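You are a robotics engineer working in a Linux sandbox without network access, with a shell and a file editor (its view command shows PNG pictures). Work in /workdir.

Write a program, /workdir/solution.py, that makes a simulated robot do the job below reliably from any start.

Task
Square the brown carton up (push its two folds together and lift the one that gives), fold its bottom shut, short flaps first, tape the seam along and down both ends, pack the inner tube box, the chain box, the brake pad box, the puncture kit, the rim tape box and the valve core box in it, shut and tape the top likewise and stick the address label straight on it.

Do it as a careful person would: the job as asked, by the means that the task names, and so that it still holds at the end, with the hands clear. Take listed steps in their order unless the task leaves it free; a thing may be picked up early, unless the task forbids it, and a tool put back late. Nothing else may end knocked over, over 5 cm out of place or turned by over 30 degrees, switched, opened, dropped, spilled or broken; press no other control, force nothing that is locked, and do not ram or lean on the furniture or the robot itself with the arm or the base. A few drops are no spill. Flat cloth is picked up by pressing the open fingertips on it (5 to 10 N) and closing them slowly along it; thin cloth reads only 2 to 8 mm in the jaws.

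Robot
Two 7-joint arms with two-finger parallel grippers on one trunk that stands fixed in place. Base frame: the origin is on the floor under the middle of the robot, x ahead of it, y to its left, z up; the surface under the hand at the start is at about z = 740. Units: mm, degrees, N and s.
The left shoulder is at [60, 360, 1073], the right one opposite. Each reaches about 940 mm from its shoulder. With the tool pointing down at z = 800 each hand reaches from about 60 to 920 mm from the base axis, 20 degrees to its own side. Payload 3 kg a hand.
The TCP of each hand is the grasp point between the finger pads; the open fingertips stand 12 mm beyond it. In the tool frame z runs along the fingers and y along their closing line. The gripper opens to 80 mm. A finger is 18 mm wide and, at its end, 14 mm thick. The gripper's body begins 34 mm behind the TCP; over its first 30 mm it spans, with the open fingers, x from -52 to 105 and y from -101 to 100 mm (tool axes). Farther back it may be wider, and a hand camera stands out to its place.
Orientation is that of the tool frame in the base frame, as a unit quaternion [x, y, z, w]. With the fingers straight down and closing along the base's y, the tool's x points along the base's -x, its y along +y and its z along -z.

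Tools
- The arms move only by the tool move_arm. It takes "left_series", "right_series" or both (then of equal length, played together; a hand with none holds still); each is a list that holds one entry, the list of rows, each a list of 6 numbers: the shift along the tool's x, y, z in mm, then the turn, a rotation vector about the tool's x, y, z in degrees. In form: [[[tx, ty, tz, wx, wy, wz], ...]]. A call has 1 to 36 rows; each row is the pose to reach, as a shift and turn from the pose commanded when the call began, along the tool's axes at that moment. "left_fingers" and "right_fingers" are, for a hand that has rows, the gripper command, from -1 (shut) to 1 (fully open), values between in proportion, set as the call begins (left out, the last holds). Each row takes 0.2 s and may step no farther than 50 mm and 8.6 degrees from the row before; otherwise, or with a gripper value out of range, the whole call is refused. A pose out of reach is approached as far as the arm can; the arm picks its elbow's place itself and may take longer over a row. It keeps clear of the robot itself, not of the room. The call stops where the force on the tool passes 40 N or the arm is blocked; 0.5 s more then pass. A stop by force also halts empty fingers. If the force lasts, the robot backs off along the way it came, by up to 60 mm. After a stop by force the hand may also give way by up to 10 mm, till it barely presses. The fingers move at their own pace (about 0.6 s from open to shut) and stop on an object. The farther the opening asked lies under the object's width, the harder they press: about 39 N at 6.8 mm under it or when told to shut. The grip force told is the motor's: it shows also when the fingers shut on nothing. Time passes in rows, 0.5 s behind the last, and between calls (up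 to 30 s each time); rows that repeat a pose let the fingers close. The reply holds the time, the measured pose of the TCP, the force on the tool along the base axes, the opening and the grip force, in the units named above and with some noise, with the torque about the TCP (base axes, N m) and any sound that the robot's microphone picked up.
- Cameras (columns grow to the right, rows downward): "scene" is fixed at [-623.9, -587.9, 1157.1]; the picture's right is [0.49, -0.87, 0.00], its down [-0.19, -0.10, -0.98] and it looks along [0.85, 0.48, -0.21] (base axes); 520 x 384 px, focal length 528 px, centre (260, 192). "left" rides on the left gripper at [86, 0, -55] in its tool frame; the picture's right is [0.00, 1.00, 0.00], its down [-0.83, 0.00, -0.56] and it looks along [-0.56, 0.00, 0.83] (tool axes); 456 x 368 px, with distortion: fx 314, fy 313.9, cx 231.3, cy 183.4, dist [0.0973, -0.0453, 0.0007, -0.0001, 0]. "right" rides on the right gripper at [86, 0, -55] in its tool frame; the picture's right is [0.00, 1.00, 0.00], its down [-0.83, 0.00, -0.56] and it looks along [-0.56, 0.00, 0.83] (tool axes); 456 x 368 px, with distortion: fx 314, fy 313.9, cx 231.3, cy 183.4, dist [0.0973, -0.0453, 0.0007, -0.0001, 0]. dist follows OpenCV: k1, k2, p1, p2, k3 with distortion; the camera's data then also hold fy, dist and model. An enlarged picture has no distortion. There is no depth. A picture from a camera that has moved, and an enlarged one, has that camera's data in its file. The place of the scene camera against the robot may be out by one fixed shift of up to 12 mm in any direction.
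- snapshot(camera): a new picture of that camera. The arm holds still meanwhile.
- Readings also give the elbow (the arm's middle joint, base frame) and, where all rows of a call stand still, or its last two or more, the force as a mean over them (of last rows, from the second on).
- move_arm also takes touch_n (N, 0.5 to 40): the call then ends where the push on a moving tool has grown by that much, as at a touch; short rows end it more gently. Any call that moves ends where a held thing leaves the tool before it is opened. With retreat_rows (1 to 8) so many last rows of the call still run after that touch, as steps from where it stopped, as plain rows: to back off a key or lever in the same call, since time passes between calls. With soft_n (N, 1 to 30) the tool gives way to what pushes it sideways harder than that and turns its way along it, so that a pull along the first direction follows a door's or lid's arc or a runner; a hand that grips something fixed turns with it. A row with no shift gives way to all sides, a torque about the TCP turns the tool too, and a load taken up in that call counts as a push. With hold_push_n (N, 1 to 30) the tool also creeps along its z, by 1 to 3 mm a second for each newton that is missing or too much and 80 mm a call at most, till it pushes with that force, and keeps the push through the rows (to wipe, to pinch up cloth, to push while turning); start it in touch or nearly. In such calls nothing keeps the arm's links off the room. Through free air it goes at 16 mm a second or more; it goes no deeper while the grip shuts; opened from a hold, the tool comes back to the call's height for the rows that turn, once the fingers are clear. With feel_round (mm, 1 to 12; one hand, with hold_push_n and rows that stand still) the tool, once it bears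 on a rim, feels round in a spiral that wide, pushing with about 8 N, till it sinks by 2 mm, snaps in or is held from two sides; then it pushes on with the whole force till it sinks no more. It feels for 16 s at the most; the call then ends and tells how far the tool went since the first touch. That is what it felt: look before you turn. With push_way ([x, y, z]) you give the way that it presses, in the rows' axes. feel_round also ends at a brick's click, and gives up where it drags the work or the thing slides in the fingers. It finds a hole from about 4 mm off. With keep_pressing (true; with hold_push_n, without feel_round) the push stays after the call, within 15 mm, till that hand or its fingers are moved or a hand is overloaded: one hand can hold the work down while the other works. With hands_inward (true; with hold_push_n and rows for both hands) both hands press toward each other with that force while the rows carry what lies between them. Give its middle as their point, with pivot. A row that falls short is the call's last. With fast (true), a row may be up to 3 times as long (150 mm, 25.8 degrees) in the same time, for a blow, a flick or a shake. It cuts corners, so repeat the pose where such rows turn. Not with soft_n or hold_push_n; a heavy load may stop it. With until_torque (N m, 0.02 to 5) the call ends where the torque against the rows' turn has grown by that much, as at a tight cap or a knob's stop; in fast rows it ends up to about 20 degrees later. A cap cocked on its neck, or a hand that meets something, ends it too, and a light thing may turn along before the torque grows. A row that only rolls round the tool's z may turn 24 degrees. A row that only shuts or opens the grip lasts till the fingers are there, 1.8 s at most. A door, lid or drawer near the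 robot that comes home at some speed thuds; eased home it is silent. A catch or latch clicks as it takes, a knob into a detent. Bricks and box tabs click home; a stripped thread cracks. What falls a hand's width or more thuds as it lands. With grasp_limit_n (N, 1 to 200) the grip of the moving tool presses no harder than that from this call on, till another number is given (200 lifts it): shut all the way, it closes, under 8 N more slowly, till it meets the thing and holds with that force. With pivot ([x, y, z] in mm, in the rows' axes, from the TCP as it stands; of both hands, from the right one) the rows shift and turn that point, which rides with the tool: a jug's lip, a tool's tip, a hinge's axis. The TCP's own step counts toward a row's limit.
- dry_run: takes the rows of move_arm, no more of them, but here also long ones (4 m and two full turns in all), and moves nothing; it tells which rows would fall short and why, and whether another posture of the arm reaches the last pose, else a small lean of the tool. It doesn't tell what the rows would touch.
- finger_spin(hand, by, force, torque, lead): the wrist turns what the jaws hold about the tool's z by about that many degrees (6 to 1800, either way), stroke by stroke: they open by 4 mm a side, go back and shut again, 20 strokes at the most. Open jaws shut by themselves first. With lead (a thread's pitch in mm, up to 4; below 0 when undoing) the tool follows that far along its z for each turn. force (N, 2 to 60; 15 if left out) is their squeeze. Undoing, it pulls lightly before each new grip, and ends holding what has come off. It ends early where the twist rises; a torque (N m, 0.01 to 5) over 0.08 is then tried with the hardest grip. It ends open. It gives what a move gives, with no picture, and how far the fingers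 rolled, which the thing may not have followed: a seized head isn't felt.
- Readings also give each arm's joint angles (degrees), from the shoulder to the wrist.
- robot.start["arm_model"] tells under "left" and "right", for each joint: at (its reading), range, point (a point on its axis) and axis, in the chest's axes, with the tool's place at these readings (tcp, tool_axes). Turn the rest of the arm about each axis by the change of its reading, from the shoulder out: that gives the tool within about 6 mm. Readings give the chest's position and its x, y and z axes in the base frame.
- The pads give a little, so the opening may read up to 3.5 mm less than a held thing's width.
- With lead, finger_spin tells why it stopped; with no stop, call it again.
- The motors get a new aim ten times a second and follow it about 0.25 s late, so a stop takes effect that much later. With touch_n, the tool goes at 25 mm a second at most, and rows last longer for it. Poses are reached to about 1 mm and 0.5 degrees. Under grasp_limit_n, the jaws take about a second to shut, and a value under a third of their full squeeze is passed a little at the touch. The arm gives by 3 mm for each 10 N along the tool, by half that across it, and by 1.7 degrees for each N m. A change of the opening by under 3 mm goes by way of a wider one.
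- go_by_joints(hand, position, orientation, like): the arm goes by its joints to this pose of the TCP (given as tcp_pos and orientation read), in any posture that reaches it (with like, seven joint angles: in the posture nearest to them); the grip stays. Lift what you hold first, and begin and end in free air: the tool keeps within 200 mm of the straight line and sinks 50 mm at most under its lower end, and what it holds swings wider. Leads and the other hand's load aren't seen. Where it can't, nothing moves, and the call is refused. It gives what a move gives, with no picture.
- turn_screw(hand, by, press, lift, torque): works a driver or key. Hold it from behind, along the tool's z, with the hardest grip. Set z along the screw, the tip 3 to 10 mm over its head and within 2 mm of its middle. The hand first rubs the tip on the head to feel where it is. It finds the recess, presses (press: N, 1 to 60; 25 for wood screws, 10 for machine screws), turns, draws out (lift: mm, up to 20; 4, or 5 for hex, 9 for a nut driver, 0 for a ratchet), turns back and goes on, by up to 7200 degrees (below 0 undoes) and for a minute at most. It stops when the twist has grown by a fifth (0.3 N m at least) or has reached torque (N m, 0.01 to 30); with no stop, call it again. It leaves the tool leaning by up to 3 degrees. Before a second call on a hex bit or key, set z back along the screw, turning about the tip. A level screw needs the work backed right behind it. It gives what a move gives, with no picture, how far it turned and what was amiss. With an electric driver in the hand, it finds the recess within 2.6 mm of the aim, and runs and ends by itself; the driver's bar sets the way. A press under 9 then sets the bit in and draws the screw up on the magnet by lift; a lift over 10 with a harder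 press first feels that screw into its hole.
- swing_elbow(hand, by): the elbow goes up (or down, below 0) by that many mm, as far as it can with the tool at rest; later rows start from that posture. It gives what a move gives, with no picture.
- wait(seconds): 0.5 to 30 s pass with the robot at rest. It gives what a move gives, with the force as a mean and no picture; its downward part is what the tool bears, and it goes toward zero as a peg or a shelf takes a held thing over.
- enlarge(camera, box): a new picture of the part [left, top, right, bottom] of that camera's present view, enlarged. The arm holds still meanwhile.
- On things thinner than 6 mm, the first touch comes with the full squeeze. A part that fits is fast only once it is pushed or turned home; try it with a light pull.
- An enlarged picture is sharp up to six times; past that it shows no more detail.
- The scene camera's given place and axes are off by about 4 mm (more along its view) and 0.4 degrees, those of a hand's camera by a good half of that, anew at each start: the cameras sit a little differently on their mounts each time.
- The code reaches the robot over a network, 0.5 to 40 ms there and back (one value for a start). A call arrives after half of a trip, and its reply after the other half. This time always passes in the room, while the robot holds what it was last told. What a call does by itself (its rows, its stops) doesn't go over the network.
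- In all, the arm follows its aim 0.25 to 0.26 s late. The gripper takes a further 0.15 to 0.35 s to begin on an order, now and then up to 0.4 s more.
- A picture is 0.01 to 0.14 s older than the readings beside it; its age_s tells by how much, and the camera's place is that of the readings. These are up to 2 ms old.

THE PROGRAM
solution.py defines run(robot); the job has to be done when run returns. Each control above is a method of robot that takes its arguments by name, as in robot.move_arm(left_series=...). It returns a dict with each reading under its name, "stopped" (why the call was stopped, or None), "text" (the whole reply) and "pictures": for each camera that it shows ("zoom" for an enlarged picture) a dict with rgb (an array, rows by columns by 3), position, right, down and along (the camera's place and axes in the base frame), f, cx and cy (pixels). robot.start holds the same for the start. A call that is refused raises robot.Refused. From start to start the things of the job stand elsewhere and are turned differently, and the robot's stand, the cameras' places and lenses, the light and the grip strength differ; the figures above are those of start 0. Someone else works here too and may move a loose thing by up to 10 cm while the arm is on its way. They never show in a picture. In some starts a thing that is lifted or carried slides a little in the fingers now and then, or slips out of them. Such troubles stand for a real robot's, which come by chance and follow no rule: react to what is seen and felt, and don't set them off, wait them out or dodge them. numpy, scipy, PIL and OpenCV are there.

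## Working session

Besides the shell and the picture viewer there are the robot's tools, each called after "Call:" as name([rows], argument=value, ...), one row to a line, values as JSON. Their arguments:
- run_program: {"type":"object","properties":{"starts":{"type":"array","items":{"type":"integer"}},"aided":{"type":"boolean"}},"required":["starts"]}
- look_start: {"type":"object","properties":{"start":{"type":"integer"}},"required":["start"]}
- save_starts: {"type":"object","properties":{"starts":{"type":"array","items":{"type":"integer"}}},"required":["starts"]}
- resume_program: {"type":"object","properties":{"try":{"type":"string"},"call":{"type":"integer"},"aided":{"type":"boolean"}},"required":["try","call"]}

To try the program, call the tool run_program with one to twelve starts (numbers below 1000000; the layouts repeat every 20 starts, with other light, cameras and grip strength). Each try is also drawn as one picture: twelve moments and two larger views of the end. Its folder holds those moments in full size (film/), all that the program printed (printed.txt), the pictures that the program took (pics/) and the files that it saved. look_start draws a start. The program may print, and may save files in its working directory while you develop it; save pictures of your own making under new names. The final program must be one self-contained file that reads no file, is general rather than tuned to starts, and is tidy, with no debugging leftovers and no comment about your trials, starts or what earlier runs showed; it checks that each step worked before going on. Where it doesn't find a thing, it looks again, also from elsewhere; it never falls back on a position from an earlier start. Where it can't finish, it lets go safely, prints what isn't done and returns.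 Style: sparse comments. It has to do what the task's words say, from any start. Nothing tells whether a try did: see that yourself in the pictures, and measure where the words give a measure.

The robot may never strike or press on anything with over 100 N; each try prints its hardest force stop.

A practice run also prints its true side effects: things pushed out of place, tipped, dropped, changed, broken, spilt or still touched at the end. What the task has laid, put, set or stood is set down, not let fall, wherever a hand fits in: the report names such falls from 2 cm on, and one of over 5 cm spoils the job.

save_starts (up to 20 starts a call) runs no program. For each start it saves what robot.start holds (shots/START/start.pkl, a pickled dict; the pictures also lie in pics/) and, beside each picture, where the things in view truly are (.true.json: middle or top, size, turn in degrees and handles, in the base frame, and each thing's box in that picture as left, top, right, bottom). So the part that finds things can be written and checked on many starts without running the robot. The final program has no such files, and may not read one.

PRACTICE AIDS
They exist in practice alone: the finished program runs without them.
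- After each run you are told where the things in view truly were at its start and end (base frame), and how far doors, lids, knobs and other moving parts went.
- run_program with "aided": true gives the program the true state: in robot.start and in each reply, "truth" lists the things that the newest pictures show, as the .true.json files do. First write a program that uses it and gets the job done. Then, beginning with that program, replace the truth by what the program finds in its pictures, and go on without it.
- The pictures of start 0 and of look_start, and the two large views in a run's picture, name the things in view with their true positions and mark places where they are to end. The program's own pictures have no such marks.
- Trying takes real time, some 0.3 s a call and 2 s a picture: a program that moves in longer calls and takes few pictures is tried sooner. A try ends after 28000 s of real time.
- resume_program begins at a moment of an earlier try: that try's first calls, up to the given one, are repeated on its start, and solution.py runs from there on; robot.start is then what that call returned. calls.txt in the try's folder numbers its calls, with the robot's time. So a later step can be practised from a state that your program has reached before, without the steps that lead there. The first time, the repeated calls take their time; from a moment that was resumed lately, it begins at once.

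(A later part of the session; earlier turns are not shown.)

Call:
run_program(starts=[400,421,422,403,404,425,406,407,408,409,410,412])

```text
start 400: the program ran to its end; ended at 423 s after 258 calls; force stops 0; side effects: none; picture: runs/095_start400/film.png
truly, at the start (base frame, mm): brown carton middle [389.0, 147.0, 742.0], turned -82.0 degrees; inner tube box middle [421.0, 313.0, 761.0], turned 8.0 degrees; brown carton inside top [345.0, 141.0, 818.0], turned -82.0 degrees; chain box middle [358.0, 434.0, 754.0], turned 53.0 degrees; brake pad box middle [566.0, 285.0, 755.0], turned 120.0 degrees; puncture kit middle [524.0, 440.0, 751.0], turned -152.0 degrees; rim tape box middle [671.0, 271.0, 752.0], turned 128.0 degrees; valve core box middle [679.0, 371.0, 752.0], turned 153.0 degrees; address label middle [441.0, -360.0, 815.0], turned -85.0 degrees; brown carton back wall middle [411.0, -1.0, 751.0], turned to 178.0 degrees (shut 90.0, open 0.0); brown carton back top flap middle [499.0, 12.0, 751.0], turned to 0.0 degrees (shut 90.0, open 0.0); brown carton back bottom flap middle [323.0, -14.0, 751.0], turned to 0.0 degrees (shut 90.0, open 0.0); brown carton left wall middle [384.0, 182.0, 748.0], turned to 2.0 degrees (shut 90.0, open 0.0); brown carton front top flap middle [477.0, 160.0, 742.0], turned to 0.0 degrees (shut 90.0, open 0.0); brown carton front bottom flap middle [302.0, 135.0, 742.0], turned to 0.0 degrees (shut 90.0, open 0.0); brown carton left top flap middle [468.0, 195.0, 748.0], turned to 0.0 degrees (shut 90.0, open 0.0)
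truly, at the end (base frame, mm): brown carton middle [509.0, 162.0, 866.0], turned -161.0 degrees; inner tube box middle [421.0, 314.0, 761.0], turned 7.0 degrees; brown carton inside top [535.0, 89.0, 911.0], turned -161.0 degrees; chain box middle [358.0, 434.0, 754.0], turned 53.0 degrees; brake pad box middle [566.0, 285.0, 755.0], turned 120.0 degrees; puncture kit middle [524.0, 440.0, 751.0], turned -152.0 degrees; rim tape box middle [671.0, 271.0, 752.0], turned 128.0 degrees; valve core box middle [679.0, 371.0, 752.0], turned 153.0 degrees; address label middle [441.0, -360.0, 815.0], turned -85.0 degrees; brown carton front bottom flap middle [522.0, 126.0, 917.0], turned to 90.2 degrees (shut 90.0, open 0.0); brown carton back bottom flap middle [546.0, 52.0, 917.0], turned to 89.9 degrees (shut 90.0, open 0.0); brown carton left bottom flap middle [603.0, 114.0, 913.0], turned to 89.9 degrees (shut 90.0, open 0.0); brown carton right bottom flap middle [465.0, 65.0, 913.0], turned to 89.9 degrees (shut 90.0, open 0.0); brown carton back wall middle [559.0, 16.0, 866.0], turned to 90.6 degrees (shut 90.0, open 0.0); brown carton left wall middle [640.0, 126.0, 866.0], turned to 89.4 degrees (shut 90.0, open 0.0); brown carton right wall middle [428.0, 52.0, 866.0], turned to 89.4 degrees (shut 90.0, open 0.0)
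truly, parts that move: brown carton back wall turns from 90 (shut) to 0 (open) degrees: 178 at the start, 45.5 to 178 on the way, 90.6 at the end; brown carton back top flap turns from 90 (shut) to 0 (open) degrees: 0 at the start, 0 to 1.4 on the way, 1.1 at the end; brown carton back bottom flap turns from 90 (shut) to 0 (open) degrees: 0 at the start, -0.3 to 90.1 on the way, 89.9 at the end; brown carton left wall turns from 90 (shut) to 0 (open) degrees: 2 at the start, 2 to 134.5 on the way, 89.4 at the end; brown carton front top flap turns from 90 (shut) to 0 (open) degrees: 0 at the start, 0 to 1.4 on the way, 1.1 at the end; brown carton front bottom flap turns from 90 (shut) to 0 (open) degrees: 0 at the start, -0.4 to 90.2 on the way, 90.2 at the end; brown carton left top flap turns from 90 (shut) to 0 (open) degrees: 0 at the start, 0 to 0 on the way, 0 at the end; brown carton left bottom flap turns from 90 (shut) to 0 (open) degrees: 0 at the start, 0 to 163.8 on the way, 89.9 at the end
DROP in lay_tape 2 of 24 [ 455. -256.  834.]
tape the bottom: (right hand): the held thing left the tool

start 421: the program ran to its end; ended at 328 s after 201 calls; force stops 0; side effects: none; picture: runs/095_start421/film.png
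truly, at the start (base frame, mm): brown carton middle [501.0, -10.0, 742.0], turned -74.0 degrees; inner tube box middle [402.0, 184.0, 761.0], turned 5.0 degrees; brown carton inside top [458.0, -22.0, 818.0], turned -74.0 degrees; chain box middle [365.0, 295.0, 754.0], turned 157.0 degrees; brake pad box middle [528.0, 175.0, 755.0], turned -5.0 degrees; puncture kit middle [511.0, 277.0, 751.0], turned -67.0 degrees; rim tape box middle [669.0, 108.0, 752.0], turned -6.0 degrees; valve core box middle [762.0, 182.0, 752.0], turned -117.0 degrees; address label middle [470.0, -504.0, 815.0], turned -99.0 degrees; brown carton left wall middle [491.0, 24.0, 748.0], turned to 2.0 degrees (shut 90.0, open 0.0); brown carton left top flap middle [573.0, 47.0, 748.0], turned to 0.0 degrees (shut 90.0, open 0.0); brown carton left bottom flap middle [409.0, 0.0, 748.0], turned to 0.0 degrees (shut 90.0, open 0.0); red tape gun middle [546.0, -327.0, 769.0], turned 2.0 degrees; brown carton back bottom flap middle [457.0, -179.0, 751.0], turned to 0.0 degrees (shut 90.0, open 0.0); brown carton front top flap middle [586.0, 15.0, 742.0], turned to 0.0 degrees (shut 90.0, open 0.0); brown carton back wall middle [542.0, -154.0, 751.0], turned to 178.0 degrees (shut 90.0, open 0.0)
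truly, at the end (base frame, mm): brown carton middle [503.0, 46.0, 866.0], turned -155.0 degrees; inner tube box middle [402.0, 184.0, 761.0], turned 5.0 degrees; brown carton inside top [535.0, -23.0, 911.0], turned -155.0 degrees; chain box middle [365.0, 295.0, 754.0], turned 157.0 degrees; brake pad box middle [528.0, 175.0, 755.0], turned -5.0 degrees; puncture kit middle [511.0, 277.0, 751.0], turned -67.0 degrees; rim tape box middle [669.0, 108.0, 752.0], turned -6.0 degrees; valve core box middle [762.0, 182.0, 752.0], turned -117.0 degrees; address label middle [470.0, -504.0, 815.0], turned -99.0 degrees; red tape gun middle [550.0, -333.0, 769.0], turned 4.0 degrees; label feeder middle [496.0, -508.0, 777.0], turned -99.0 degrees; brown carton front bottom flap middle [519.0, 12.0, 917.0], turned to 90.3 degrees (shut 90.0, open 0.0); brown carton back wall middle [564.0, -94.0, 866.0], turned to 91.5 degrees (shut 90.0, open 0.0); brown carton left bottom flap middle [600.0, 8.0, 913.0], turned to 90.0 degrees (shut 90.0, open 0.0); brown carton back top flap middle [564.0, -94.0, 778.0], turned to 1.0 degrees (shut 90.0, open 0.0); brown carton right wall middle [432.0, -71.0, 866.0], turned to 88.5 degrees (shut 90.0, open 0.0)
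truly, parts that move: brown carton left wall turns from 90 (shut) to 0 (open) degrees: 2 at the start, 2 to 134.2 on the way, 88.5 at the end; brown carton left top flap turns from 90 (shut) to 0 (open) degrees: 0 at the start, 0 to 0 on the way, 0 at the end; brown carton left bottom flap turns from 90 (shut) to 0 (open) degrees: 0 at the start, 0 to 166.3 on the way, 90 at the end; brown carton back bottom flap turns from 90 (shut) to 0 (open) degrees: 0 at the start, 0 to 90.3 on the way, 90.1 at the end; brown carton front top flap turns from 90 (shut) to 0 (open) degrees: 0 at the start, 0 to 1.3 on the way, 1.3 at the end; brown carton back wall turns from 90 (shut) to 0 (open) degrees: 178 at the start, 45.8 to 178 on the way, 91.5 at the end; brown carton right bottom flap turns from 90 (shut) to 0 (open) degrees: -0 at the start, -0 to 165.7 on the way, 90 at the end; brown carton front bottom flap turns from 90 (shut) to 0 (open) degrees: 0 at the start, 0 to 90.3 on the way, 90.3 at the end
DROP in put_gun_back 23 of 24 [ 525. -389.  850.]
tape the bottom: (right hand): the held thing left the tool

start 422: the program ran to its end; ended at 415 s after 282 calls; force stops 5, the hardest at 40 N; side effects: none; picture: runs/095_start422/film.png
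truly, at the start (base frame, mm): brown carton middle [423.0, 100.0, 742.0], turned -90.0 degrees; inner tube box middle [420.0, 412.0, 761.0], turned 117.0 degrees; brown carton inside top [378.0, 100.0, 818.0], turned -90.0 degrees; chain box middle [314.0, 415.0, 754.0], turned 84.0 degrees; brake pad box middle [600.0, 31.0, 755.0], turned -131.0 degrees; puncture kit middle [638.0, 167.0, 751.0], turned -103.0 degrees; rim tape box middle [671.0, 353.0, 752.0], turned 76.0 degrees; valve core box middle [512.0, 381.0, 752.0], turned -127.0 degrees; address label middle [423.0, -410.0, 815.0], turned -90.0 degrees; brown carton back top flap middle [512.0, -50.0, 751.0], turned to 0.0 degrees (shut 90.0, open 0.0); brown carton back wall middle [423.0, -50.0, 751.0], turned to 178.0 degrees (shut 90.0, open 0.0); brown carton back bottom flap middle [334.0, -50.0, 751.0], turned to 0.0 degrees (shut 90.0, open 0.0); red tape gun middle [452.0, -255.0, 769.0], turned 0.0 degrees; brown carton front top flap middle [512.0, 100.0, 742.0], turned to 0.0 degrees (shut 90.0, open 0.0); brown carton left top flap middle [508.0, 135.0, 748.0], turned to 0.0 degrees (shut 90.0, open 0.0); brown carton left wall middle [423.0, 135.0, 748.0], turned to 2.0 degrees (shut 90.0, open 0.0)
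truly, at the end (base frame, mm): brown carton middle [417.0, 223.0, 866.0], turned -156.0 degrees; inner tube box middle [420.0, 412.0, 761.0], turned 117.0 degrees; brown carton inside top [448.0, 153.0, 911.0], turned -156.0 degrees; chain box middle [314.0, 415.0, 754.0], turned 84.0 degrees; brake pad box middle [600.0, 31.0, 755.0], turned -131.0 degrees; puncture kit middle [638.0, 167.0, 751.0], turned -103.0 degrees; rim tape box middle [671.0, 353.0, 752.0], turned 76.0 degrees; valve core box middle [512.0, 381.0, 752.0], turned -127.0 degrees; address label middle [423.0, -410.0, 815.0], turned -90.0 degrees; brown carton back bottom flap middle [464.0, 118.0, 917.0], turned to 90.0 degrees (shut 90.0, open 0.0); brown carton front bottom flap middle [432.0, 188.0, 917.0], turned to 90.3 degrees (shut 90.0, open 0.0); brown carton right bottom flap middle [381.0, 123.0, 913.0], turned to 90.0 degrees (shut 90.0, open 0.0); brown carton left bottom flap middle [515.0, 183.0, 913.0], turned to 90.0 degrees (shut 90.0, open 0.0); brown carton back wall middle [480.0, 83.0, 866.0], turned to 90.1 degrees (shut 90.0, open 0.0); brown carton right wall middle [346.0, 107.0, 866.0], turned to 89.9 degrees (shut 90.0, open 0.0); brown carton left wall middle [550.0, 199.0, 866.0], turned to 89.9 degrees (shut 90.0, open 0.0)
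truly, parts that move: brown carton back top flap turns from 90 (shut) to 0 (open) degrees: 0 at the start, -0.5 to 0.7 on the way, 0.7 at the end; brown carton back wall turns from 90 (shut) to 0 (open) degrees: 178 at the start, 46.6 to 178 on the way, 90.1 at the end; brown carton back bottom flap turns from 90 (shut) to 0 (open) degrees: 0 at the start, 0 to 90.3 on the way, 90 at the end; brown carton front top flap turns from 90 (shut) to 0 (open) degrees: 0 at the start, 0 to 1.3 on the way, 1 at the end; brown carton left top flap turns from 90 (shut) to 0 (open) degrees: 0 at the start, 0 to 0 on the way, 0 at the end; brown carton left wall turns from 90 (shut) to 0 (open) degrees: 2 at the start, 2 to 133.4 on the way, 89.9 at the end; brown carton left bottom flap turns from 90 (shut) to 0 (open) degrees: 0 at the start, 0 to 167.8 on the way, 90 at the end; brown carton right wall turns from 90 (shut) to 0 (open) degrees: 2 at the start, 2 to 92.3 on the way, 89.9 at the end
DROP in tape 13 of 19 [ 480. -319.  747.]
tape the bottom: (right hand): the held thing left the tool
tape the bottom: stopped in row 2 (right hand): the force on the tool passed its limit at 40 N (the readings are from after the stop); the commanded pose is now the measured one
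tape the bottom: stopped in row 3 (right hand): the force on the tool passed its limit at 40 N (the readings are from after the stop); the commanded pose is now the measured one
tape the bottom: stopped in row 13 (right hand): the force on the tool passed its limit at 40 N (the readings are from after the stop); the commanded pose is now the measured one

start 403: the program ran to its end; ended at 402 s after 251 calls; force stops 0; side effects: none; picture: runs/095_start403/film.png
truly, at the start (base frame, mm): inner tube box middle [482.0, 362.0, 761.0], turned 3.0 degrees; brown carton inside top [432.0, 196.0, 818.0], turned -87.0 degrees; chain box middle [464.0, 495.0, 754.0], turned 89.0 degrees; brake pad box middle [741.0, 302.0, 755.0], turned -36.0 degrees; puncture kit middle [718.0, 463.0, 751.0], turned 20.0 degrees; rim tape box middle [586.0, 461.0, 752.0], turned 33.0 degrees; valve core box middle [612.0, 376.0, 752.0], turned 157.0 degrees; address label middle [470.0, -314.0, 815.0], turned -80.0 degrees; brown carton back wall middle [484.0, 48.0, 751.0], turned to 178.0 degrees (shut 90.0, open 0.0); brown carton back bottom flap middle [395.0, 44.0, 751.0], turned to 0.0 degrees (shut 90.0, open 0.0); brown carton back top flap middle [573.0, 52.0, 751.0], turned to 0.0 degrees (shut 90.0, open 0.0); brown carton front bottom flap middle [388.0, 193.0, 742.0], turned to 0.0 degrees (shut 90.0, open 0.0); brown carton front top flap middle [565.0, 202.0, 742.0], turned to 0.0 degrees (shut 90.0, open 0.0); brown carton left wall middle [475.0, 233.0, 748.0], turned to 2.0 degrees (shut 90.0, open 0.0); brown carton left bottom flap middle [390.0, 229.0, 748.0], turned to 0.0 degrees (shut 90.0, open 0.0); brown carton left top flap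 middle [560.0, 237.0, 748.0], turned to 0.0 degrees (shut 90.0, open 0.0)
truly, at the end (base frame, mm): brown carton middle [472.0, 183.0, 866.0], turned -161.0 degrees; inner tube box middle [482.0, 362.0, 761.0], turned 3.0 degrees; brown carton inside top [497.0, 110.0, 911.0], turned -161.0 degrees; chain box middle [464.0, 495.0, 754.0], turned 89.0 degrees; brake pad box middle [741.0, 302.0, 755.0], turned -36.0 degrees; puncture kit middle [718.0, 463.0, 751.0], turned 20.0 degrees; rim tape box middle [586.0, 461.0, 752.0], turned 33.0 degrees; valve core box middle [612.0, 376.0, 752.0], turned 157.0 degrees; address label middle [470.0, -314.0, 815.0], turned -80.0 degrees; red tape gun middle [588.0, -131.0, 769.0], turned -11.0 degrees; brown carton back wall middle [518.0, 36.0, 866.0], turned to 91.7 degrees (shut 90.0, open 0.0); label feeder middle [496.0, -310.0, 777.0], turned -80.0 degrees; brown carton back bottom flap middle [506.0, 72.0, 917.0], turned to 90.1 degrees (shut 90.0, open 0.0); brown carton front bottom flap middle [484.0, 147.0, 917.0], turned to 90.3 degrees (shut 90.0, open 0.0); brown carton right bottom flap middle [426.0, 85.0, 913.0], turned to 90.0 degrees (shut 90.0, open 0.0); brown carton left bottom flap middle [564.0, 134.0, 913.0], turned to 90.0 degrees (shut 90.0, open 0.0)
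truly, parts that move: brown carton back wall turns from 90 (shut) to 0 (open) degrees: 178 at the start, 45.4 to 178 on the way, 91.7 at the end; brown carton back bottom flap turns from 90 (shut) to 0 (open) degrees: 0 at the start, 0 to 90.3 on the way, 90.1 at the end; brown carton back top flap turns from 90 (shut) to 0 (open) degrees: 0 at the start, 0 to 1.2 on the way, 1.2 at the end; brown carton front bottom flap turns from 90 (shut) to 0 (open) degrees: 0 at the start, 0 to 90.3 on the way, 90.3 at the end; brown carton front top flap turns from 90 (shut) to 0 (open) degrees: 0 at the start, 0 to 1.3 on the way, 1.3 at the end; brown carton left wall turns from 90 (shut) to 0 (open) degrees: 2 at the start, 2 to 134.6 on the way, 88.3 at the end; brown carton left bottom flap turns from 90 (shut) to 0 (open) degrees: 0 at the start, 0 to 165.1 on the way, 90 at the end; brown carton left top flap turns from 90 (shut) to 0 (open) degrees: 0 at the start, 0 to 0 on the way, 0 at the end
DROP in put_gun_back 23 of 24 [ 567. -219.  879.]
tape the bottom: (right hand): the held thing left the tool

start 404: the program ran to its end; ended at 312 s after 200 calls; force stops 0; side effects: none; picture: runs/095_start404/film.png
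truly, at the start (base frame, mm): brown carton middle [404.0, 204.0, 742.0], turned -82.0 degrees; inner tube box middle [377.0, 395.0, 761.0], turned 9.0 degrees; brown carton inside top [360.0, 198.0, 818.0], turned -82.0 degrees; chain box middle [406.0, 530.0, 754.0], turned -107.0 degrees; brake pad box middle [512.0, 382.0, 755.0], turned 7.0 degrees; puncture kit middle [612.0, 189.0, 751.0], turned 119.0 degrees; rim tape box middle [594.0, 298.0, 752.0], turned -118.0 degrees; valve core box middle [692.0, 466.0, 752.0], turned -10.0 degrees; address label middle [488.0, -325.0, 815.0], turned -84.0 degrees; brown carton back top flap middle [512.0, 67.0, 751.0], turned to 0.0 degrees (shut 90.0, open 0.0); brown carton back wall middle [424.0, 55.0, 751.0], turned to 178.0 degrees (shut 90.0, open 0.0); brown carton back bottom flap middle [336.0, 44.0, 751.0], turned to 0.0 degrees (shut 90.0, open 0.0); red tape gun middle [483.0, -126.0, 769.0], turned 5.0 degrees; sprocket spacer middle [553.0, 605.0, 755.0], turned -90.0 degrees; brown carton front top flap middle [492.0, 216.0, 742.0], turned to 0.0 degrees (shut 90.0, open 0.0); brown carton left top flap middle [484.0, 250.0, 748.0], turned to 0.0 degrees (shut 90.0, open 0.0)
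truly, at the end (base frame, mm): brown carton middle [409.0, 198.0, 866.0], turned -149.0 degrees; inner tube box middle [377.0, 395.0, 761.0], turned 9.0 degrees; brown carton inside top [448.0, 132.0, 911.0], turned -149.0 degrees; chain box middle [406.0, 530.0, 754.0], turned -107.0 degrees; brake pad box middle [512.0, 382.0, 755.0], turned 7.0 degrees; puncture kit middle [612.0, 189.0, 751.0], turned 119.0 degrees; rim tape box middle [594.0, 298.0, 752.0], turned -118.0 degrees; valve core box middle [692.0, 466.0, 752.0], turned -10.0 degrees; address label middle [488.0, -325.0, 815.0], turned -84.0 degrees; brown carton front bottom flap middle [428.0, 165.0, 917.0], turned to 90.3 degrees (shut 90.0, open 0.0); brown carton back bottom flap middle [468.0, 98.0, 917.0], turned to 90.1 degrees (shut 90.0, open 0.0); brown carton left bottom flap middle [511.0, 169.0, 913.0], turned to 90.0 degrees (shut 90.0, open 0.0); brown carton right bottom flap middle [385.0, 94.0, 913.0], turned to 90.0 degrees (shut 90.0, open 0.0); brown carton back wall middle [487.0, 66.0, 866.0], turned to 90.2 degrees (shut 90.0, open 0.0); brown carton left wall middle [544.0, 189.0, 866.0], turned to 89.8 degrees (shut 90.0, open 0.0); brown carton right wall middle [352.0, 74.0, 866.0], turned to 89.8 degrees (shut 90.0, open 0.0)
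truly, parts that move: brown carton back top flap turns from 90 (shut) to 0 (open) degrees: 0 at the start, 0 to 1.1 on the way, 1.1 at the end; brown carton back wall turns from 90 (shut) to 0 (open) degrees: 178 at the start, 45.6 to 178 on the way, 90.2 at the end; brown carton back bottom flap turns from 90 (shut) to 0 (open) degrees: 0 at the start, 0 to 90.3 on the way, 90.1 at the end; brown carton front top flap turns from 90 (shut) to 0 (open) degrees: 0 at the start, 0 to 1.2 on the way, 1 at the end; brown carton left top flap turns from 90 (shut) to 0 (open) degrees: 0 at the start, 0 to 0 on the way, 0 at the end; brown carton left wall turns from 90 (shut) to 0 (open) degrees: 2 at the start, 2 to 134.4 on the way, 89.8 at the end; brown carton left bottom flap turns from 90 (shut) to 0 (open) degrees: 0 at the start, 0 to 160.8 on the way, 90 at the end; brown carton front bottom flap turns from 90 (shut) to 0 (open) degrees: 0 at the start, 0 to 90.3 on the way, 90.3 at the end
DROP in tape 14 of 19 [ 498. -177.  751.]
tape the bottom: (right hand): the held thing left the tool

start 425: the program ran to its end; ended at 414 s after 286 calls; force stops 0; side effects: tape gun on the floor; picture: runs/095_start425/film.png
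truly, at the start (base frame, mm): inner tube box middle [412.0, 304.0, 761.0], turned 0.0 degrees; brown carton inside top [623.0, 91.0, 818.0], turned 175.0 degrees; chain box middle [429.0, 431.0, 754.0], turned -27.0 degrees; brake pad box middle [334.0, 416.0, 755.0], turned -89.0 degrees; puncture kit middle [533.0, 292.0, 751.0], turned -79.0 degrees; rim tape box middle [613.0, 366.0, 752.0], turned -67.0 degrees; valve core box middle [750.0, 275.0, 752.0], turned 67.0 degrees; address label middle [434.0, -404.0, 815.0], turned -102.0 degrees; brown carton back top flap middle [463.0, -30.0, 751.0], turned to 0.0 degrees (shut 90.0, open 0.0); brown carton right top flap middle [428.0, -23.0, 744.0], turned to -0.0 degrees (shut 90.0, open 0.0); brown carton back wall middle [470.0, 59.0, 751.0], turned to 178.0 degrees (shut 90.0, open 0.0); brown carton front top flap middle [612.0, -42.0, 742.0], turned to 0.0 degrees (shut 90.0, open 0.0); brown carton left top flap middle [647.0, -41.0, 748.0], turned to 0.0 degrees (shut 90.0, open 0.0); brown carton back bottom flap middle [477.0, 147.0, 751.0], turned to 0.0 degrees (shut 90.0, open 0.0); red tape gun middle [490.0, -250.0, 769.0], turned 1.0 degrees; brown carton left wall middle [654.0, 43.0, 748.0], turned to 2.0 degrees (shut 90.0, open 0.0)
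truly, at the end (base frame, mm): brown carton middle [517.0, 140.0, 866.0], turned -161.0 degrees; inner tube box middle [412.0, 304.0, 761.0], turned 0.0 degrees; brown carton inside top [542.0, 67.0, 911.0], turned -161.0 degrees; chain box middle [429.0, 431.0, 754.0], turned -27.0 degrees; brake pad box middle [334.0, 416.0, 755.0], turned -89.0 degrees; puncture kit middle [533.0, 292.0, 751.0], turned -79.0 degrees; rim tape box middle [613.0, 366.0, 752.0], turned -67.0 degrees; valve core box middle [750.0, 275.0, 752.0], turned 67.0 degrees; address label middle [434.0, -404.0, 815.0], turned -102.0 degrees; brown carton front bottom flap middle [530.0, 104.0, 917.0], turned to 90.3 degrees (shut 90.0, open 0.0); brown carton back bottom flap middle [554.0, 30.0, 917.0], turned to 90.0 degrees (shut 90.0, open 0.0); brown carton left bottom flap middle [612.0, 91.0, 913.0], turned to 90.0 degrees (shut 90.0, open 0.0); brown carton right bottom flap middle [472.0, 43.0, 913.0], turned to 90.0 degrees (shut 90.0, open 0.0); brown carton back wall middle [567.0, -6.0, 866.0], turned to 90.3 degrees (shut 90.0, open 0.0); brown carton left wall middle [648.0, 103.0, 866.0], turned to 89.7 degrees (shut 90.0, open 0.0); brown carton right wall middle [436.0, 30.0, 866.0], turned to 89.7 degrees (shut 90.0, open 0.0)
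truly, parts that move: brown carton back top flap turns from 90 (shut) to 0 (open) degrees: 0 at the start, 0 to 1 on the way, 1 at the end; brown carton right top flap turns from 90 (shut) to 0 (open) degrees: -0 at the start, -0 to 0.1 on the way, 0.1 at the end; brown carton back wall turns from 90 (shut) to 0 (open) degrees: 178 at the start, 45.8 to 178 on the way, 90.3 at the end; brown carton front top flap turns from 90 (shut) to 0 (open) degrees: 0 at the start, 0 to 1.2 on the way, 1.2 at the end; brown carton left top flap turns from 90 (shut) to 0 (open) degrees: 0 at the start, 0 to 0 on the way, -0 at the end; brown carton back bottom flap turns from 90 (shut) to 0 (open) degrees: 0 at the start, 0 to 90.2 on the way, 90 at the end; brown carton left wall turns from 90 (shut) to 0 (open) degrees: 2 at the start, 2 to 134.2 on the way, 89.7 at the end; brown carton right bottom flap turns from 90 (shut) to 0 (open) degrees: -0 at the start, -0 to 162.4 on the way, 90 at the end
DROP in put_gun_back 9 of 24 [ 335. -133.  893.]
tape the bottom: (right hand): the held thing left the tool
put the tape gun back: the tape gun is not to be seen
put the tape gun back: the tape gun is not to be seen
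put the tape gun back: the tape gun is not to be seen

start 406: the program ran to its end; ended at 411 s after 287 calls; force stops 0; side effects: tape gun on the floor; picture: runs/095_start406/film.png
truly, at the start (base frame, mm): brown carton middle [523.0, 50.0, 742.0], turned -90.0 degrees; inner tube box middle [485.0, 224.0, 761.0], turned -27.0 degrees; brown carton inside top [478.0, 50.0, 818.0], turned -90.0 degrees; chain box middle [431.0, 352.0, 754.0], turned 154.0 degrees; brake pad box middle [736.0, 32.0, 755.0], turned -70.0 degrees; puncture kit middle [566.0, 339.0, 751.0], turned -139.0 degrees; rim tape box middle [756.0, 309.0, 752.0], turned 124.0 degrees; valve core box middle [705.0, 174.0, 752.0], turned -65.0 degrees; address label middle [523.0, -460.0, 815.0], turned -90.0 degrees; brown carton back wall middle [523.0, -100.0, 751.0], turned to 178.0 degrees (shut 90.0, open 0.0); brown carton back bottom flap middle [434.0, -100.0, 751.0], turned to 0.0 degrees (shut 90.0, open 0.0); brown carton right bottom flap middle [438.0, -135.0, 744.0], turned to -0.0 degrees (shut 90.0, open 0.0); brown carton right wall middle [523.0, -135.0, 744.0], turned to 2.0 degrees (shut 90.0, open 0.0); brown carton back top flap middle [612.0, -100.0, 751.0], turned to 0.0 degrees (shut 90.0, open 0.0); brown carton front bottom flap middle [434.0, 50.0, 742.0], turned to 0.0 degrees (shut 90.0, open 0.0); brown carton left bottom flap middle [438.0, 85.0, 748.0], turned to 0.0 degrees (shut 90.0, open 0.0)
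truly, at the end (base frame, mm): brown carton middle [513.0, 144.0, 866.0], turned -163.0 degrees; inner tube box middle [485.0, 224.0, 761.0], turned -27.0 degrees; chain box middle [431.0, 352.0, 754.0], turned 154.0 degrees; brake pad box middle [736.0, 32.0, 755.0], turned -70.0 degrees; rim tape box middle [756.0, 309.0, 752.0], turned 124.0 degrees; valve core box middle [705.0, 174.0, 752.0], turned -65.0 degrees; address label middle [523.0, -460.0, 815.0], turned -90.0 degrees; brown carton front bottom flap middle [521.0, 119.0, 945.0], turned to 44.1 degrees (shut 90.0, open 0.0); brown carton back bottom flap middle [551.0, 23.0, 944.0], turned to 44.2 degrees (shut 90.0, open 0.0); brown carton left bottom flap middle [607.0, 93.0, 914.0], turned to 88.7 degrees (shut 90.0, open 0.0); brown carton right bottom flap middle [466.0, 49.0, 914.0], turned to 88.3 degrees (shut 90.0, open 0.0); brown carton back wall middle [559.0, -2.0, 866.0], turned to 90.1 degrees (shut 90.0, open 0.0); brown carton left wall middle [643.0, 104.0, 866.0], turned to 89.9 degrees (shut 90.0, open 0.0); brown carton right wall middle [430.0, 37.0, 866.0], turned to 89.9 degrees (shut 90.0, open 0.0); brown carton front top flap middle [513.0, 144.0, 778.0], turned to 1.0 degrees (shut 90.0, open 0.0); brown carton back top flap middle [559.0, -2.0, 778.0], turned to -0.1 degrees (shut 90.0, open 0.0)
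truly, parts that move: brown carton back wall turns from 90 (shut) to 0 (open) degrees: 178 at the start, 45.6 to 178 on the way, 90.1 at the end; brown carton back bottom flap turns from 90 (shut) to 0 (open) degrees: 0 at the start, 0 to 87.3 on the way, 44.2 at the end; brown carton right bottom flap turns from 90 (shut) to 0 (open) degrees: -0 at the start, -0 to 165.9 on the way, 88.3 at the end; brown carton right wall turns from 90 (shut) to 0 (open) degrees: 2 at the start, 2 to 134.4 on the way, 89.9 at the end; brown carton back top flap turns from 90 (shut) to 0 (open) degrees: 0 at the start, -0.1 to 0 on the way, -0.1 at the end; brown carton front bottom flap turns from 90 (shut) to 0 (open) degrees: 0 at the start, 0 to 87.1 on the way, 44.1 at the end; brown carton left bottom flap turns from 90 (shut) to 0 (open) degrees: 0 at the start, 0 to 166.2 on the way, 88.7 at the end; brown carton right top flap turns from 90 (shut) to 0 (open) degrees: -0 at the start, -0 to -0 on the way, -0 at the end
DROP in lay_tape 4 of 24 [ 518. -346.  849.]
tape the bottom: (right hand): the held thing left the tool
tape the bottom: the tape gun is not to be seen
tape the bottom: the tape gun is not to be seen
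tape the bottom: the tape gun is not to be seen
tape the bottom: the tape gun is not to be seen
tape the bottom: the tape gun is not to be seen
tape the bottom: the tape gun is not to be seen

start 407: the program ran to its end; ended at 309 s after 200 calls; force stops 0; side effects: none; picture: runs/095_start407/film.png
truly, at the start (base frame, mm): brown carton middle [523.0, 50.0, 742.0], turned -90.0 degrees; inner tube box middle [421.0, 241.0, 761.0], turned -175.0 degrees; brown carton inside top [478.0, 50.0, 818.0], turned -90.0 degrees; chain box middle [464.0, 352.0, 754.0], turned -82.0 degrees; brake pad box middle [733.0, 84.0, 755.0], turned -125.0 degrees; puncture kit middle [541.0, 359.0, 751.0], turned 92.0 degrees; rim tape box middle [610.0, 285.0, 752.0], turned 105.0 degrees; valve core box middle [765.0, 272.0, 752.0], turned 12.0 degrees; address label middle [523.0, -460.0, 815.0], turned -90.0 degrees; brown carton back top flap middle [612.0, -100.0, 751.0], turned to 0.0 degrees (shut 90.0, open 0.0); brown carton back wall middle [523.0, -100.0, 751.0], turned to 178.0 degrees (shut 90.0, open 0.0); brown carton left bottom flap middle [438.0, 85.0, 748.0], turned to 0.0 degrees (shut 90.0, open 0.0); brown carton back bottom flap middle [434.0, -100.0, 751.0], turned to 0.0 degrees (shut 90.0, open 0.0); red tape gun middle [552.0, -305.0, 769.0], turned 0.0 degrees; brown carton left wall middle [523.0, 85.0, 748.0], turned to 2.0 degrees (shut 90.0, open 0.0); brown carton front top flap middle [612.0, 50.0, 742.0], turned to 0.0 degrees (shut 90.0, open 0.0)
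truly, at the end (base frame, mm): brown carton middle [466.0, 186.0, 866.0], turned -157.0 degrees; inner tube box middle [421.0, 241.0, 761.0], turned -175.0 degrees; brown carton inside top [496.0, 116.0, 911.0], turned -157.0 degrees; chain box middle [464.0, 352.0, 754.0], turned -82.0 degrees; brake pad box middle [733.0, 84.0, 755.0], turned -125.0 degrees; puncture kit middle [541.0, 359.0, 751.0], turned 92.0 degrees; rim tape box middle [610.0, 285.0, 752.0], turned 105.0 degrees; valve core box middle [765.0, 272.0, 752.0], turned 12.0 degrees; address label middle [523.0, -460.0, 815.0], turned -90.0 degrees; brown carton back bottom flap middle [510.0, 80.0, 917.0], turned to 90.0 degrees (shut 90.0, open 0.0); brown carton front bottom flap middle [481.0, 151.0, 917.0], turned to 90.3 degrees (shut 90.0, open 0.0); brown carton right bottom flap middle [428.0, 87.0, 913.0], turned to 90.0 degrees (shut 90.0, open 0.0); brown carton left bottom flap middle [563.0, 145.0, 913.0], turned to 90.0 degrees (shut 90.0, open 0.0); brown carton back wall middle [525.0, 45.0, 866.0], turned to 90.4 degrees (shut 90.0, open 0.0); brown carton right wall middle [393.0, 72.0, 866.0], turned to 89.6 degrees (shut 90.0, open 0.0); brown carton left wall middle [598.0, 159.0, 866.0], turned to 89.6 degrees (shut 90.0, open 0.0)
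truly, parts that move: brown carton back top flap turns from 90 (shut) to 0 (open) degrees: 0 at the start, -0.1 to 1 on the way, 1 at the end; brown carton back wall turns from 90 (shut) to 0 (open) degrees: 178 at the start, 45.6 to 178 on the way, 90.4 at the end; brown carton left bottom flap turns from 90 (shut) to 0 (open) degrees: 0 at the start, 0 to 161.5 on the way, 90 at the end; brown carton back bottom flap turns from 90 (shut) to 0 (open) degrees: 0 at the start, 0 to 90.3 on the way, 90 at the end; brown carton left wall turns from 90 (shut) to 0 (open) degrees: 2 at the start, 2 to 134.4 on the way, 89.6 at the end; brown carton front top flap turns from 90 (shut) to 0 (open) degrees: 0 at the start, 0 to 1.5 on the way, 1.5 at the end; brown carton right bottom flap turns from 90 (shut) to 0 (open) degrees: -0 at the start, -0 to 163.6 on the way, 90 at the end; brown carton right wall turns from 90 (shut) to 0 (open) degrees: 2 at the start, 2 to 92 on the way, 89.6 at the end
DROP in tape 13 of 19 [ 580. -368.  747.]
tape the bottom: (right hand): the held thing left the tool

start 408: the program ran to its end; ended at 392 s after 282 calls; force stops 0; side effects: tape gun on the floor; picture: runs/095_start408/film.png
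truly, at the start (base frame, mm): brown carton middle [573.0, 200.0, 742.0], turned -90.0 degrees; inner tube box middle [611.0, 465.0, 761.0], turned 97.0 degrees; brown carton inside top [528.0, 200.0, 818.0], turned -90.0 degrees; chain box middle [498.0, 470.0, 754.0], turned 3.0 degrees; brake pad box middle [804.0, 486.0, 755.0], turned -163.0 degrees; puncture kit middle [757.0, 402.0, 751.0], turned -172.0 degrees; rim tape box middle [759.0, 306.0, 752.0], turned 70.0 degrees; valve core box middle [705.0, 512.0, 752.0], turned 98.0 degrees; address label middle [573.0, -310.0, 815.0], turned -90.0 degrees; brown carton back wall middle [573.0, 50.0, 751.0], turned to 178.0 degrees (shut 90.0, open 0.0); brown carton right wall middle [573.0, 15.0, 744.0], turned to 2.0 degrees (shut 90.0, open 0.0); brown carton back top flap middle [662.0, 50.0, 751.0], turned to 0.0 degrees (shut 90.0, open 0.0); red tape gun middle [602.0, -155.0, 769.0], turned 0.0 degrees; brown carton right bottom flap middle [488.0, 15.0, 744.0], turned to -0.0 degrees (shut 90.0, open 0.0); brown carton back bottom flap middle [484.0, 50.0, 751.0], turned to 0.0 degrees (shut 90.0, open 0.0); brown carton front top flap middle [662.0, 200.0, 742.0], turned to 0.0 degrees (shut 90.0, open 0.0)
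truly, at the end (base frame, mm): brown carton middle [521.0, 135.0, 866.0], turned -163.0 degrees; inner tube box middle [611.0, 465.0, 761.0], turned 97.0 degrees; chain box middle [498.0, 470.0, 754.0], turned 3.0 degrees; brake pad box middle [804.0, 486.0, 755.0], turned -163.0 degrees; puncture kit middle [757.0, 402.0, 751.0], turned -172.0 degrees; rim tape box middle [759.0, 306.0, 752.0], turned 70.0 degrees; valve core box middle [705.0, 512.0, 752.0], turned 98.0 degrees; address label middle [573.0, -310.0, 815.0], turned -90.0 degrees; brown carton back bottom flap middle [557.0, 14.0, 944.0], turned to 44.8 degrees (shut 90.0, open 0.0); brown carton front bottom flap middle [528.0, 110.0, 945.0], turned to 43.4 degrees (shut 90.0, open 0.0); brown carton right bottom flap middle [472.0, 40.0, 915.0], turned to 86.6 degrees (shut 90.0, open 0.0); brown carton left bottom flap middle [613.0, 83.0, 914.0], turned to 88.9 degrees (shut 90.0, open 0.0); brown carton back wall middle [565.0, -12.0, 866.0], turned to 90.2 degrees (shut 90.0, open 0.0); brown carton right wall middle [436.0, 29.0, 866.0], turned to 89.8 degrees (shut 90.0, open 0.0); brown carton left wall middle [650.0, 94.0, 866.0], turned to 89.8 degrees (shut 90.0, open 0.0); brown carton back top flap middle [565.0, -12.0, 778.0], turned to 0.7 degrees (shut 90.0, open 0.0)
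truly, parts that move: brown carton back wall turns from 90 (shut) to 0 (open) degrees: 178 at the start, 45.3 to 178 on the way, 90.2 at the end; brown carton right wall turns from 90 (shut) to 0 (open) degrees: 2 at the start, 2 to 134.7 on the way, 89.8 at the end; brown carton back top flap turns from 90 (shut) to 0 (open) degrees: 0 at the start, 0 to 0.7 on the way, 0.7 at the end; brown carton right bottom flap turns from 90 (shut) to 0 (open) degrees: -0 at the start, -0 to 161.5 on the way, 86.6 at the end; brown carton back bottom flap turns from 90 (shut) to 0 (open) degrees: 0 at the start, 0 to 88.6 on the way, 44.8 at the end; brown carton front top flap turns from 90 (shut) to 0 (open) degrees: 0 at the start, 0 to 0.8 on the way, 0.8 at the end; brown carton left bottom flap turns from 90 (shut) to 0 (open) degrees: 0 at the start, 0 to 166.9 on the way, 88.9 at the end; brown carton front bottom flap turns from 90 (shut) to 0 (open) degrees: 0 at the start, 0 to 87 on the way, 43.4 at the end
DROP in tape 17 of 19 [ 574. -215.  772.]
tape the bottom: (right hand): the held thing left the tool
tape the bottom: the tape gun is not to be seen
tape the bottom: the tape gun is not to be seen
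tape the bottom: the tape gun is not to be seen
tape the bottom: the tape gun is not to be seen
tape the bottom: the tape gun is not to be seen
tape the bottom: the tape gun is not to be seen

start 409: the program ran to its end; ended at 382 s after 271 calls; force stops 0; side effects: tape gun on the floor; picture: runs/095_start409/film.png
truly, at the start (base frame, mm): brown carton middle [548.0, 39.0, 742.0], turned -89.0 degrees; inner tube box middle [458.0, 243.0, 761.0], turned 160.0 degrees; brown carton inside top [503.0, 38.0, 818.0], turned -89.0 degrees; chain box middle [603.0, 344.0, 754.0], turned 57.0 degrees; brake pad box middle [655.0, 219.0, 755.0], turned -19.0 degrees; puncture kit middle [722.0, 103.0, 751.0], turned 87.0 degrees; rim tape box middle [502.0, 363.0, 752.0], turned 92.0 degrees; valve core box middle [706.0, 355.0, 752.0], turned 22.0 degrees; address label middle [607.0, -446.0, 815.0], turned -95.0 degrees; brown carton back wall middle [551.0, -111.0, 751.0], turned to 178.0 degrees (shut 90.0, open 0.0); brown carton right wall middle [552.0, -146.0, 744.0], turned to 2.0 degrees (shut 90.0, open 0.0); brown carton back bottom flap middle [462.0, -113.0, 751.0], turned to 0.0 degrees (shut 90.0, open 0.0); brown carton right bottom flap middle [467.0, -148.0, 744.0], turned to -0.0 degrees (shut 90.0, open 0.0); brown carton back top flap middle [640.0, -109.0, 751.0], turned to 0.0 degrees (shut 90.0, open 0.0); red tape gun middle [606.0, -285.0, 769.0], turned 6.0 degrees; brown carton front bottom flap middle [459.0, 37.0, 742.0], turned to 0.0 degrees (shut 90.0, open 0.0)
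truly, at the end (base frame, mm): brown carton middle [547.0, 141.0, 866.0], turned -158.0 degrees; inner tube box middle [458.0, 245.0, 761.0], turned 161.0 degrees; brown carton inside top [576.0, 69.0, 911.0], turned -158.0 degrees; chain box middle [603.0, 344.0, 754.0], turned 57.0 degrees; brake pad box middle [655.0, 219.0, 755.0], turned -19.0 degrees; puncture kit middle [722.0, 103.0, 751.0], turned 87.0 degrees; rim tape box middle [502.0, 363.0, 752.0], turned 92.0 degrees; valve core box middle [706.0, 355.0, 752.0], turned 22.0 degrees; address label middle [607.0, -446.0, 815.0], turned -95.0 degrees; brown carton front bottom flap middle [562.0, 105.0, 917.0], turned to 90.3 degrees (shut 90.0, open 0.0); brown carton back bottom flap middle [588.0, 33.0, 917.0], turned to 90.1 degrees (shut 90.0, open 0.0); brown carton left bottom flap middle [643.0, 97.0, 913.0], turned to 90.0 degrees (shut 90.0, open 0.0); brown carton right bottom flap middle [507.0, 40.0, 913.0], turned to 90.0 degrees (shut 90.0, open 0.0); brown carton back wall middle [603.0, -3.0, 866.0], turned to 91.1 degrees (shut 90.0, open 0.0); brown carton left wall middle [679.0, 111.0, 866.0], turned to 88.9 degrees (shut 90.0, open 0.0); brown carton right wall middle [472.0, 26.0, 866.0], turned to 88.9 degrees (shut 90.0, open 0.0)
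truly, parts that move: brown carton back wall turns from 90 (shut) to 0 (open) degrees: 178 at the start, 45.7 to 178 on the way, 91.1 at the end; brown carton right wall turns from 90 (shut) to 0 (open) degrees: 2 at the start, 2 to 134.3 on the way, 88.9 at the end; brown carton back bottom flap turns from 90 (shut) to 0 (open) degrees: 0 at the start, 0 to 90.3 on the way, 90.1 at the end; brown carton right bottom flap turns from 90 (shut) to 0 (open) degrees: -0 at the start, -0 to 165.7 on the way, 90 at the end; brown carton back top flap turns from 90 (shut) to 0 (open) degrees: 0 at the start, 0 to 0.9 on the way, 0.9 at the end; brown carton front bottom flap turns from 90 (shut) to 0 (open) degrees: 0 at the start, 0 to 90.3 on the way, 90.3 at the end; brown carton left wall turns from 90 (shut) to 0 (open) degrees: 2 at the start, 2 to 134.3 on the way, 88.9 at the end; brown carton left bottom flap turns from 90 (shut) to 0 (open) degrees: 0 at the start, 0 to 162.9 on the way, 90 at the end
DROP in put_gun_back 4 of 24 [347. -50. 968.]
tape the bottom: (right hand): the held thing left the tool
put the tape gun back: the tape gun is not to be seen
put the tape gun back: the tape gun is not to be seen
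put the tape gun back: the tape gun is not to be seen

start 410: the program ran to its end; ended at 563 s after 397 calls; force stops 0; side effects: none; picture: runs/095_start410/film.png
truly, at the start (base frame, mm): brown carton middle [517.0, 92.0, 742.0], turned -87.0 degrees; inner tube box middle [454.0, 287.0, 761.0], turned 22.0 degrees; brown carton inside top [473.0, 89.0, 818.0], turned -87.0 degrees; chain box middle [464.0, 405.0, 754.0], turned 116.0 degrees; brake pad box middle [618.0, 280.0, 755.0], turned -121.0 degrees; puncture kit middle [743.0, 306.0, 751.0], turned 57.0 degrees; rim tape box middle [691.0, 190.0, 752.0], turned -67.0 degrees; valve core box middle [562.0, 428.0, 752.0], turned 51.0 degrees; address label middle [471.0, -412.0, 815.0], turned -84.0 degrees; brown carton back top flap middle [614.0, -53.0, 751.0], turned to 0.0 degrees (shut 90.0, open 0.0); brown carton back wall middle [526.0, -58.0, 751.0], turned to 178.0 degrees (shut 90.0, open 0.0); sprocket spacer middle [653.0, 505.0, 755.0], turned -90.0 degrees; brown carton back bottom flap middle [437.0, -63.0, 751.0], turned to 0.0 degrees (shut 90.0, open 0.0); brown carton front top flap middle [606.0, 97.0, 742.0], turned to 0.0 degrees (shut 90.0, open 0.0); red tape gun middle [570.0, -232.0, 769.0], turned -10.0 degrees; brown carton right bottom flap middle [443.0, -98.0, 744.0], turned to -0.0 degrees (shut 90.0, open 0.0)
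truly, at the end (base frame, mm): brown carton middle [439.0, 204.0, 866.0], turned -127.0 degrees; inner tube box middle [451.0, 293.0, 761.0], turned 28.0 degrees; brown carton inside top [500.0, 159.0, 911.0], turned -127.0 degrees; chain box middle [464.0, 405.0, 754.0], turned 116.0 degrees; brake pad box middle [618.0, 280.0, 755.0], turned -121.0 degrees; puncture kit middle [743.0, 306.0, 751.0], turned 57.0 degrees; rim tape box middle [691.0, 190.0, 752.0], turned -67.0 degrees; address label middle [471.0, -412.0, 815.0], turned -84.0 degrees; brown carton front bottom flap middle [460.0, 189.0, 945.0], turned to 43.4 degrees (shut 90.0, open 0.0); brown carton back bottom flap middle [540.0, 129.0, 944.0], turned to 44.6 degrees (shut 90.0, open 0.0); brown carton left bottom flap middle [544.0, 218.0, 915.0], turned to 87.1 degrees (shut 90.0, open 0.0); brown carton right bottom flap middle [456.0, 99.0, 915.0], turned to 86.8 degrees (shut 90.0, open 0.0); brown carton left wall middle [567.0, 248.0, 866.0], turned to 89.8 degrees (shut 90.0, open 0.0); brown carton right wall middle [434.0, 69.0, 866.0], turned to 89.8 degrees (shut 90.0, open 0.0); brown carton back wall middle [562.0, 113.0, 866.0], turned to 90.2 degrees (shut 90.0, open 0.0); brown carton right top flap middle [434.0, 69.0, 782.0], turned to 0.0 degrees (shut 90.0, open 0.0)
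truly, parts that move: brown carton back top flap turns from 90 (shut) to 0 (open) degrees: 0 at the start, 0 to 0.3 on the way, 0.3 at the end; brown carton back wall turns from 90 (shut) to 0 (open) degrees: 178 at the start, 46.6 to 178 on the way, 90.2 at the end; brown carton back bottom flap turns from 90 (shut) to 0 (open) degrees: 0 at the start, 0 to 88 on the way, 44.6 at the end; brown carton front top flap turns from 90 (shut) to 0 (open) degrees: 0 at the start, 0 to 1.4 on the way, 1.4 at the end; brown carton right bottom flap turns from 90 (shut) to 0 (open) degrees: -0 at the start, -0 to 162 on the way, 86.8 at the end; brown carton left bottom flap turns from 90 (shut) to 0 (open) degrees: 0 at the start, 0 to 164.1 on the way, 87.1 at the end; brown carton left top flap turns from 90 (shut) to 0 (open) degrees: 0 at the start, 0 to 0.6 on the way, 0.2 at the end; brown carton left wall turns from 90 (shut) to 0 (open) degrees: 2 at the start, 2 to 133.4 on the way, 89.8 at the end
square the carton: the squared carton is not to be seen
square the carton: the squared carton is not to be seen
DROP in lay_tape 11 of 24 [ 560. -161.  919.]
tape the bottom: (right hand): the held thing left the tool
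tape the bottom: the tape gun is not to be seen
tape the bottom: the tape gun is not to be seen
tape the bottom: the tape gun is not to be seen
tape the bottom: the tape gun is not to be seen
tape the bottom: the tape gun is not to be seen
tape the bottom: the tape gun is not to be seen

start 412: the program ran to its end; ended at 383 s after 233 calls; force stops 0; side effects: none; picture: runs/095_start412/film.png
truly, at the start (base frame, mm): inner tube box middle [337.0, 233.0, 761.0], turned -1.0 degrees; brown carton inside top [346.0, 24.0, 818.0], turned -76.0 degrees; chain box middle [337.0, 345.0, 754.0], turned 37.0 degrees; brake pad box middle [599.0, 81.0, 755.0], turned -121.0 degrees; puncture kit middle [481.0, 350.0, 751.0], turned -135.0 degrees; rim tape box middle [460.0, 236.0, 752.0], turned -105.0 degrees; valve core box middle [653.0, 254.0, 752.0], turned 71.0 degrees; address label middle [454.0, -465.0, 815.0], turned -77.0 degrees; leaflet middle [788.0, -58.0, 873.0], turned -91.0 degrees; sprocket spacer middle [553.0, 455.0, 755.0], turned -90.0 degrees; sprocket spacer middle [628.0, 455.0, 755.0], turned -90.0 degrees; sprocket spacer middle [703.0, 455.0, 755.0], turned -90.0 degrees; brown carton back top flap middle [511.0, -90.0, 751.0], turned to 0.0 degrees (shut 90.0, open 0.0); spacer rest middle [628.0, 498.0, 747.0], turned -90.0 degrees; twelve-tooth sprocket middle [563.0, 540.0, 756.0], turned -90.0 degrees; red tape gun middle [435.0, -288.0, 769.0], turned -1.0 degrees
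truly, at the end (base frame, mm): brown carton middle [581.0, 73.0, 866.0], turned 180.0 degrees; brown carton inside top [581.0, -4.0, 911.0], turned 180.0 degrees; brake pad box middle [609.0, 116.0, 755.0], turned -110.0 degrees; rim tape box middle [460.0, 236.0, 752.0], turned -105.0 degrees; address label middle [454.0, -465.0, 815.0], turned -77.0 degrees; brown carton right bottom flap middle [506.0, -3.0, 913.0], turned to 89.8 degrees (shut 90.0, open 0.0); brown carton right wall middle [468.0, -3.0, 866.0], turned to 89.5 degrees (shut 90.0, open 0.0); brown carton back bottom flap middle [579.0, -43.0, 917.0], turned to 90.0 degrees (shut 90.0, open 0.0); brown carton front bottom flap middle [581.0, 35.0, 917.0], turned to 90.1 degrees (shut 90.0, open 0.0); brown carton back wall middle [579.0, -81.0, 866.0], turned to 90.5 degrees (shut 90.0, open 0.0); brown carton right top flap middle [468.0, -3.0, 782.0], turned to -0.0 degrees (shut 90.0, open 0.0); brown carton left bottom flap middle [654.0, -4.0, 913.0], turned to 89.8 degrees (shut 90.0, open 0.0); brown carton back top flap middle [579.0, -81.0, 778.0], turned to 0.2 degrees (shut 90.0, open 0.0); brown carton left wall middle [692.0, -5.0, 866.0], turned to 89.5 degrees (shut 90.0, open 0.0); brown carton front top flap middle [581.0, 72.0, 778.0], turned to 1.4 degrees (shut 90.0, open 0.0); red tape gun middle [423.0, -353.0, 769.0], turned 32.0 degrees
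truly, parts that move: brown carton back top flap turns from 90 (shut) to 0 (open) degrees: 0 at the start, 0 to 0.9 on the way, 0.2 at the end; brown carton right bottom flap turns from 90 (shut) to 0 (open) degrees: -0 at the start, -0 to 163.8 on the way, 89.8 at the end; brown carton back bottom flap turns from 90 (shut) to 0 (open) degrees: 0 at the start, 0 to 90.1 on the way, 90 at the end; brown carton back wall turns from 90 (shut) to 0 (open) degrees: 178 at the start, 45.4 to 178 on the way, 90.5 at the end; brown carton right top flap turns from 90 (shut) to 0 (open) degrees: -0 at the start, -0 to 0.1 on the way, -0 at the end; brown carton front top flap turns from 90 (shut) to 0 (open) degrees: 0 at the start, 0 to 1.4 on the way, 1.4 at the end; brown carton left top flap turns from 90 (shut) to 0 (open) degrees: 0 at the start, 0 to 0 on the way, 0 at the end; brown carton left wall turns from 90 (shut) to 0 (open) degrees: 2 at the start, 2 to 134.6 on the way, 89.5 at the end
DROP in put_gun_back 11 of 24 [ 343. -262.  904.]
tape the bottom: (right hand): the held thing left the tool
put the tape gun back: the right hand fell short of a pose
put the tape gun back: stopped in row 8 (right hand): the arm was blocked (hand on something outside); the commanded pose is now the measured one
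put the tape gun back: stopped in row 2 (right hand): the arm was blocked (hand on something outside); the commanded pose is now the measured one
```

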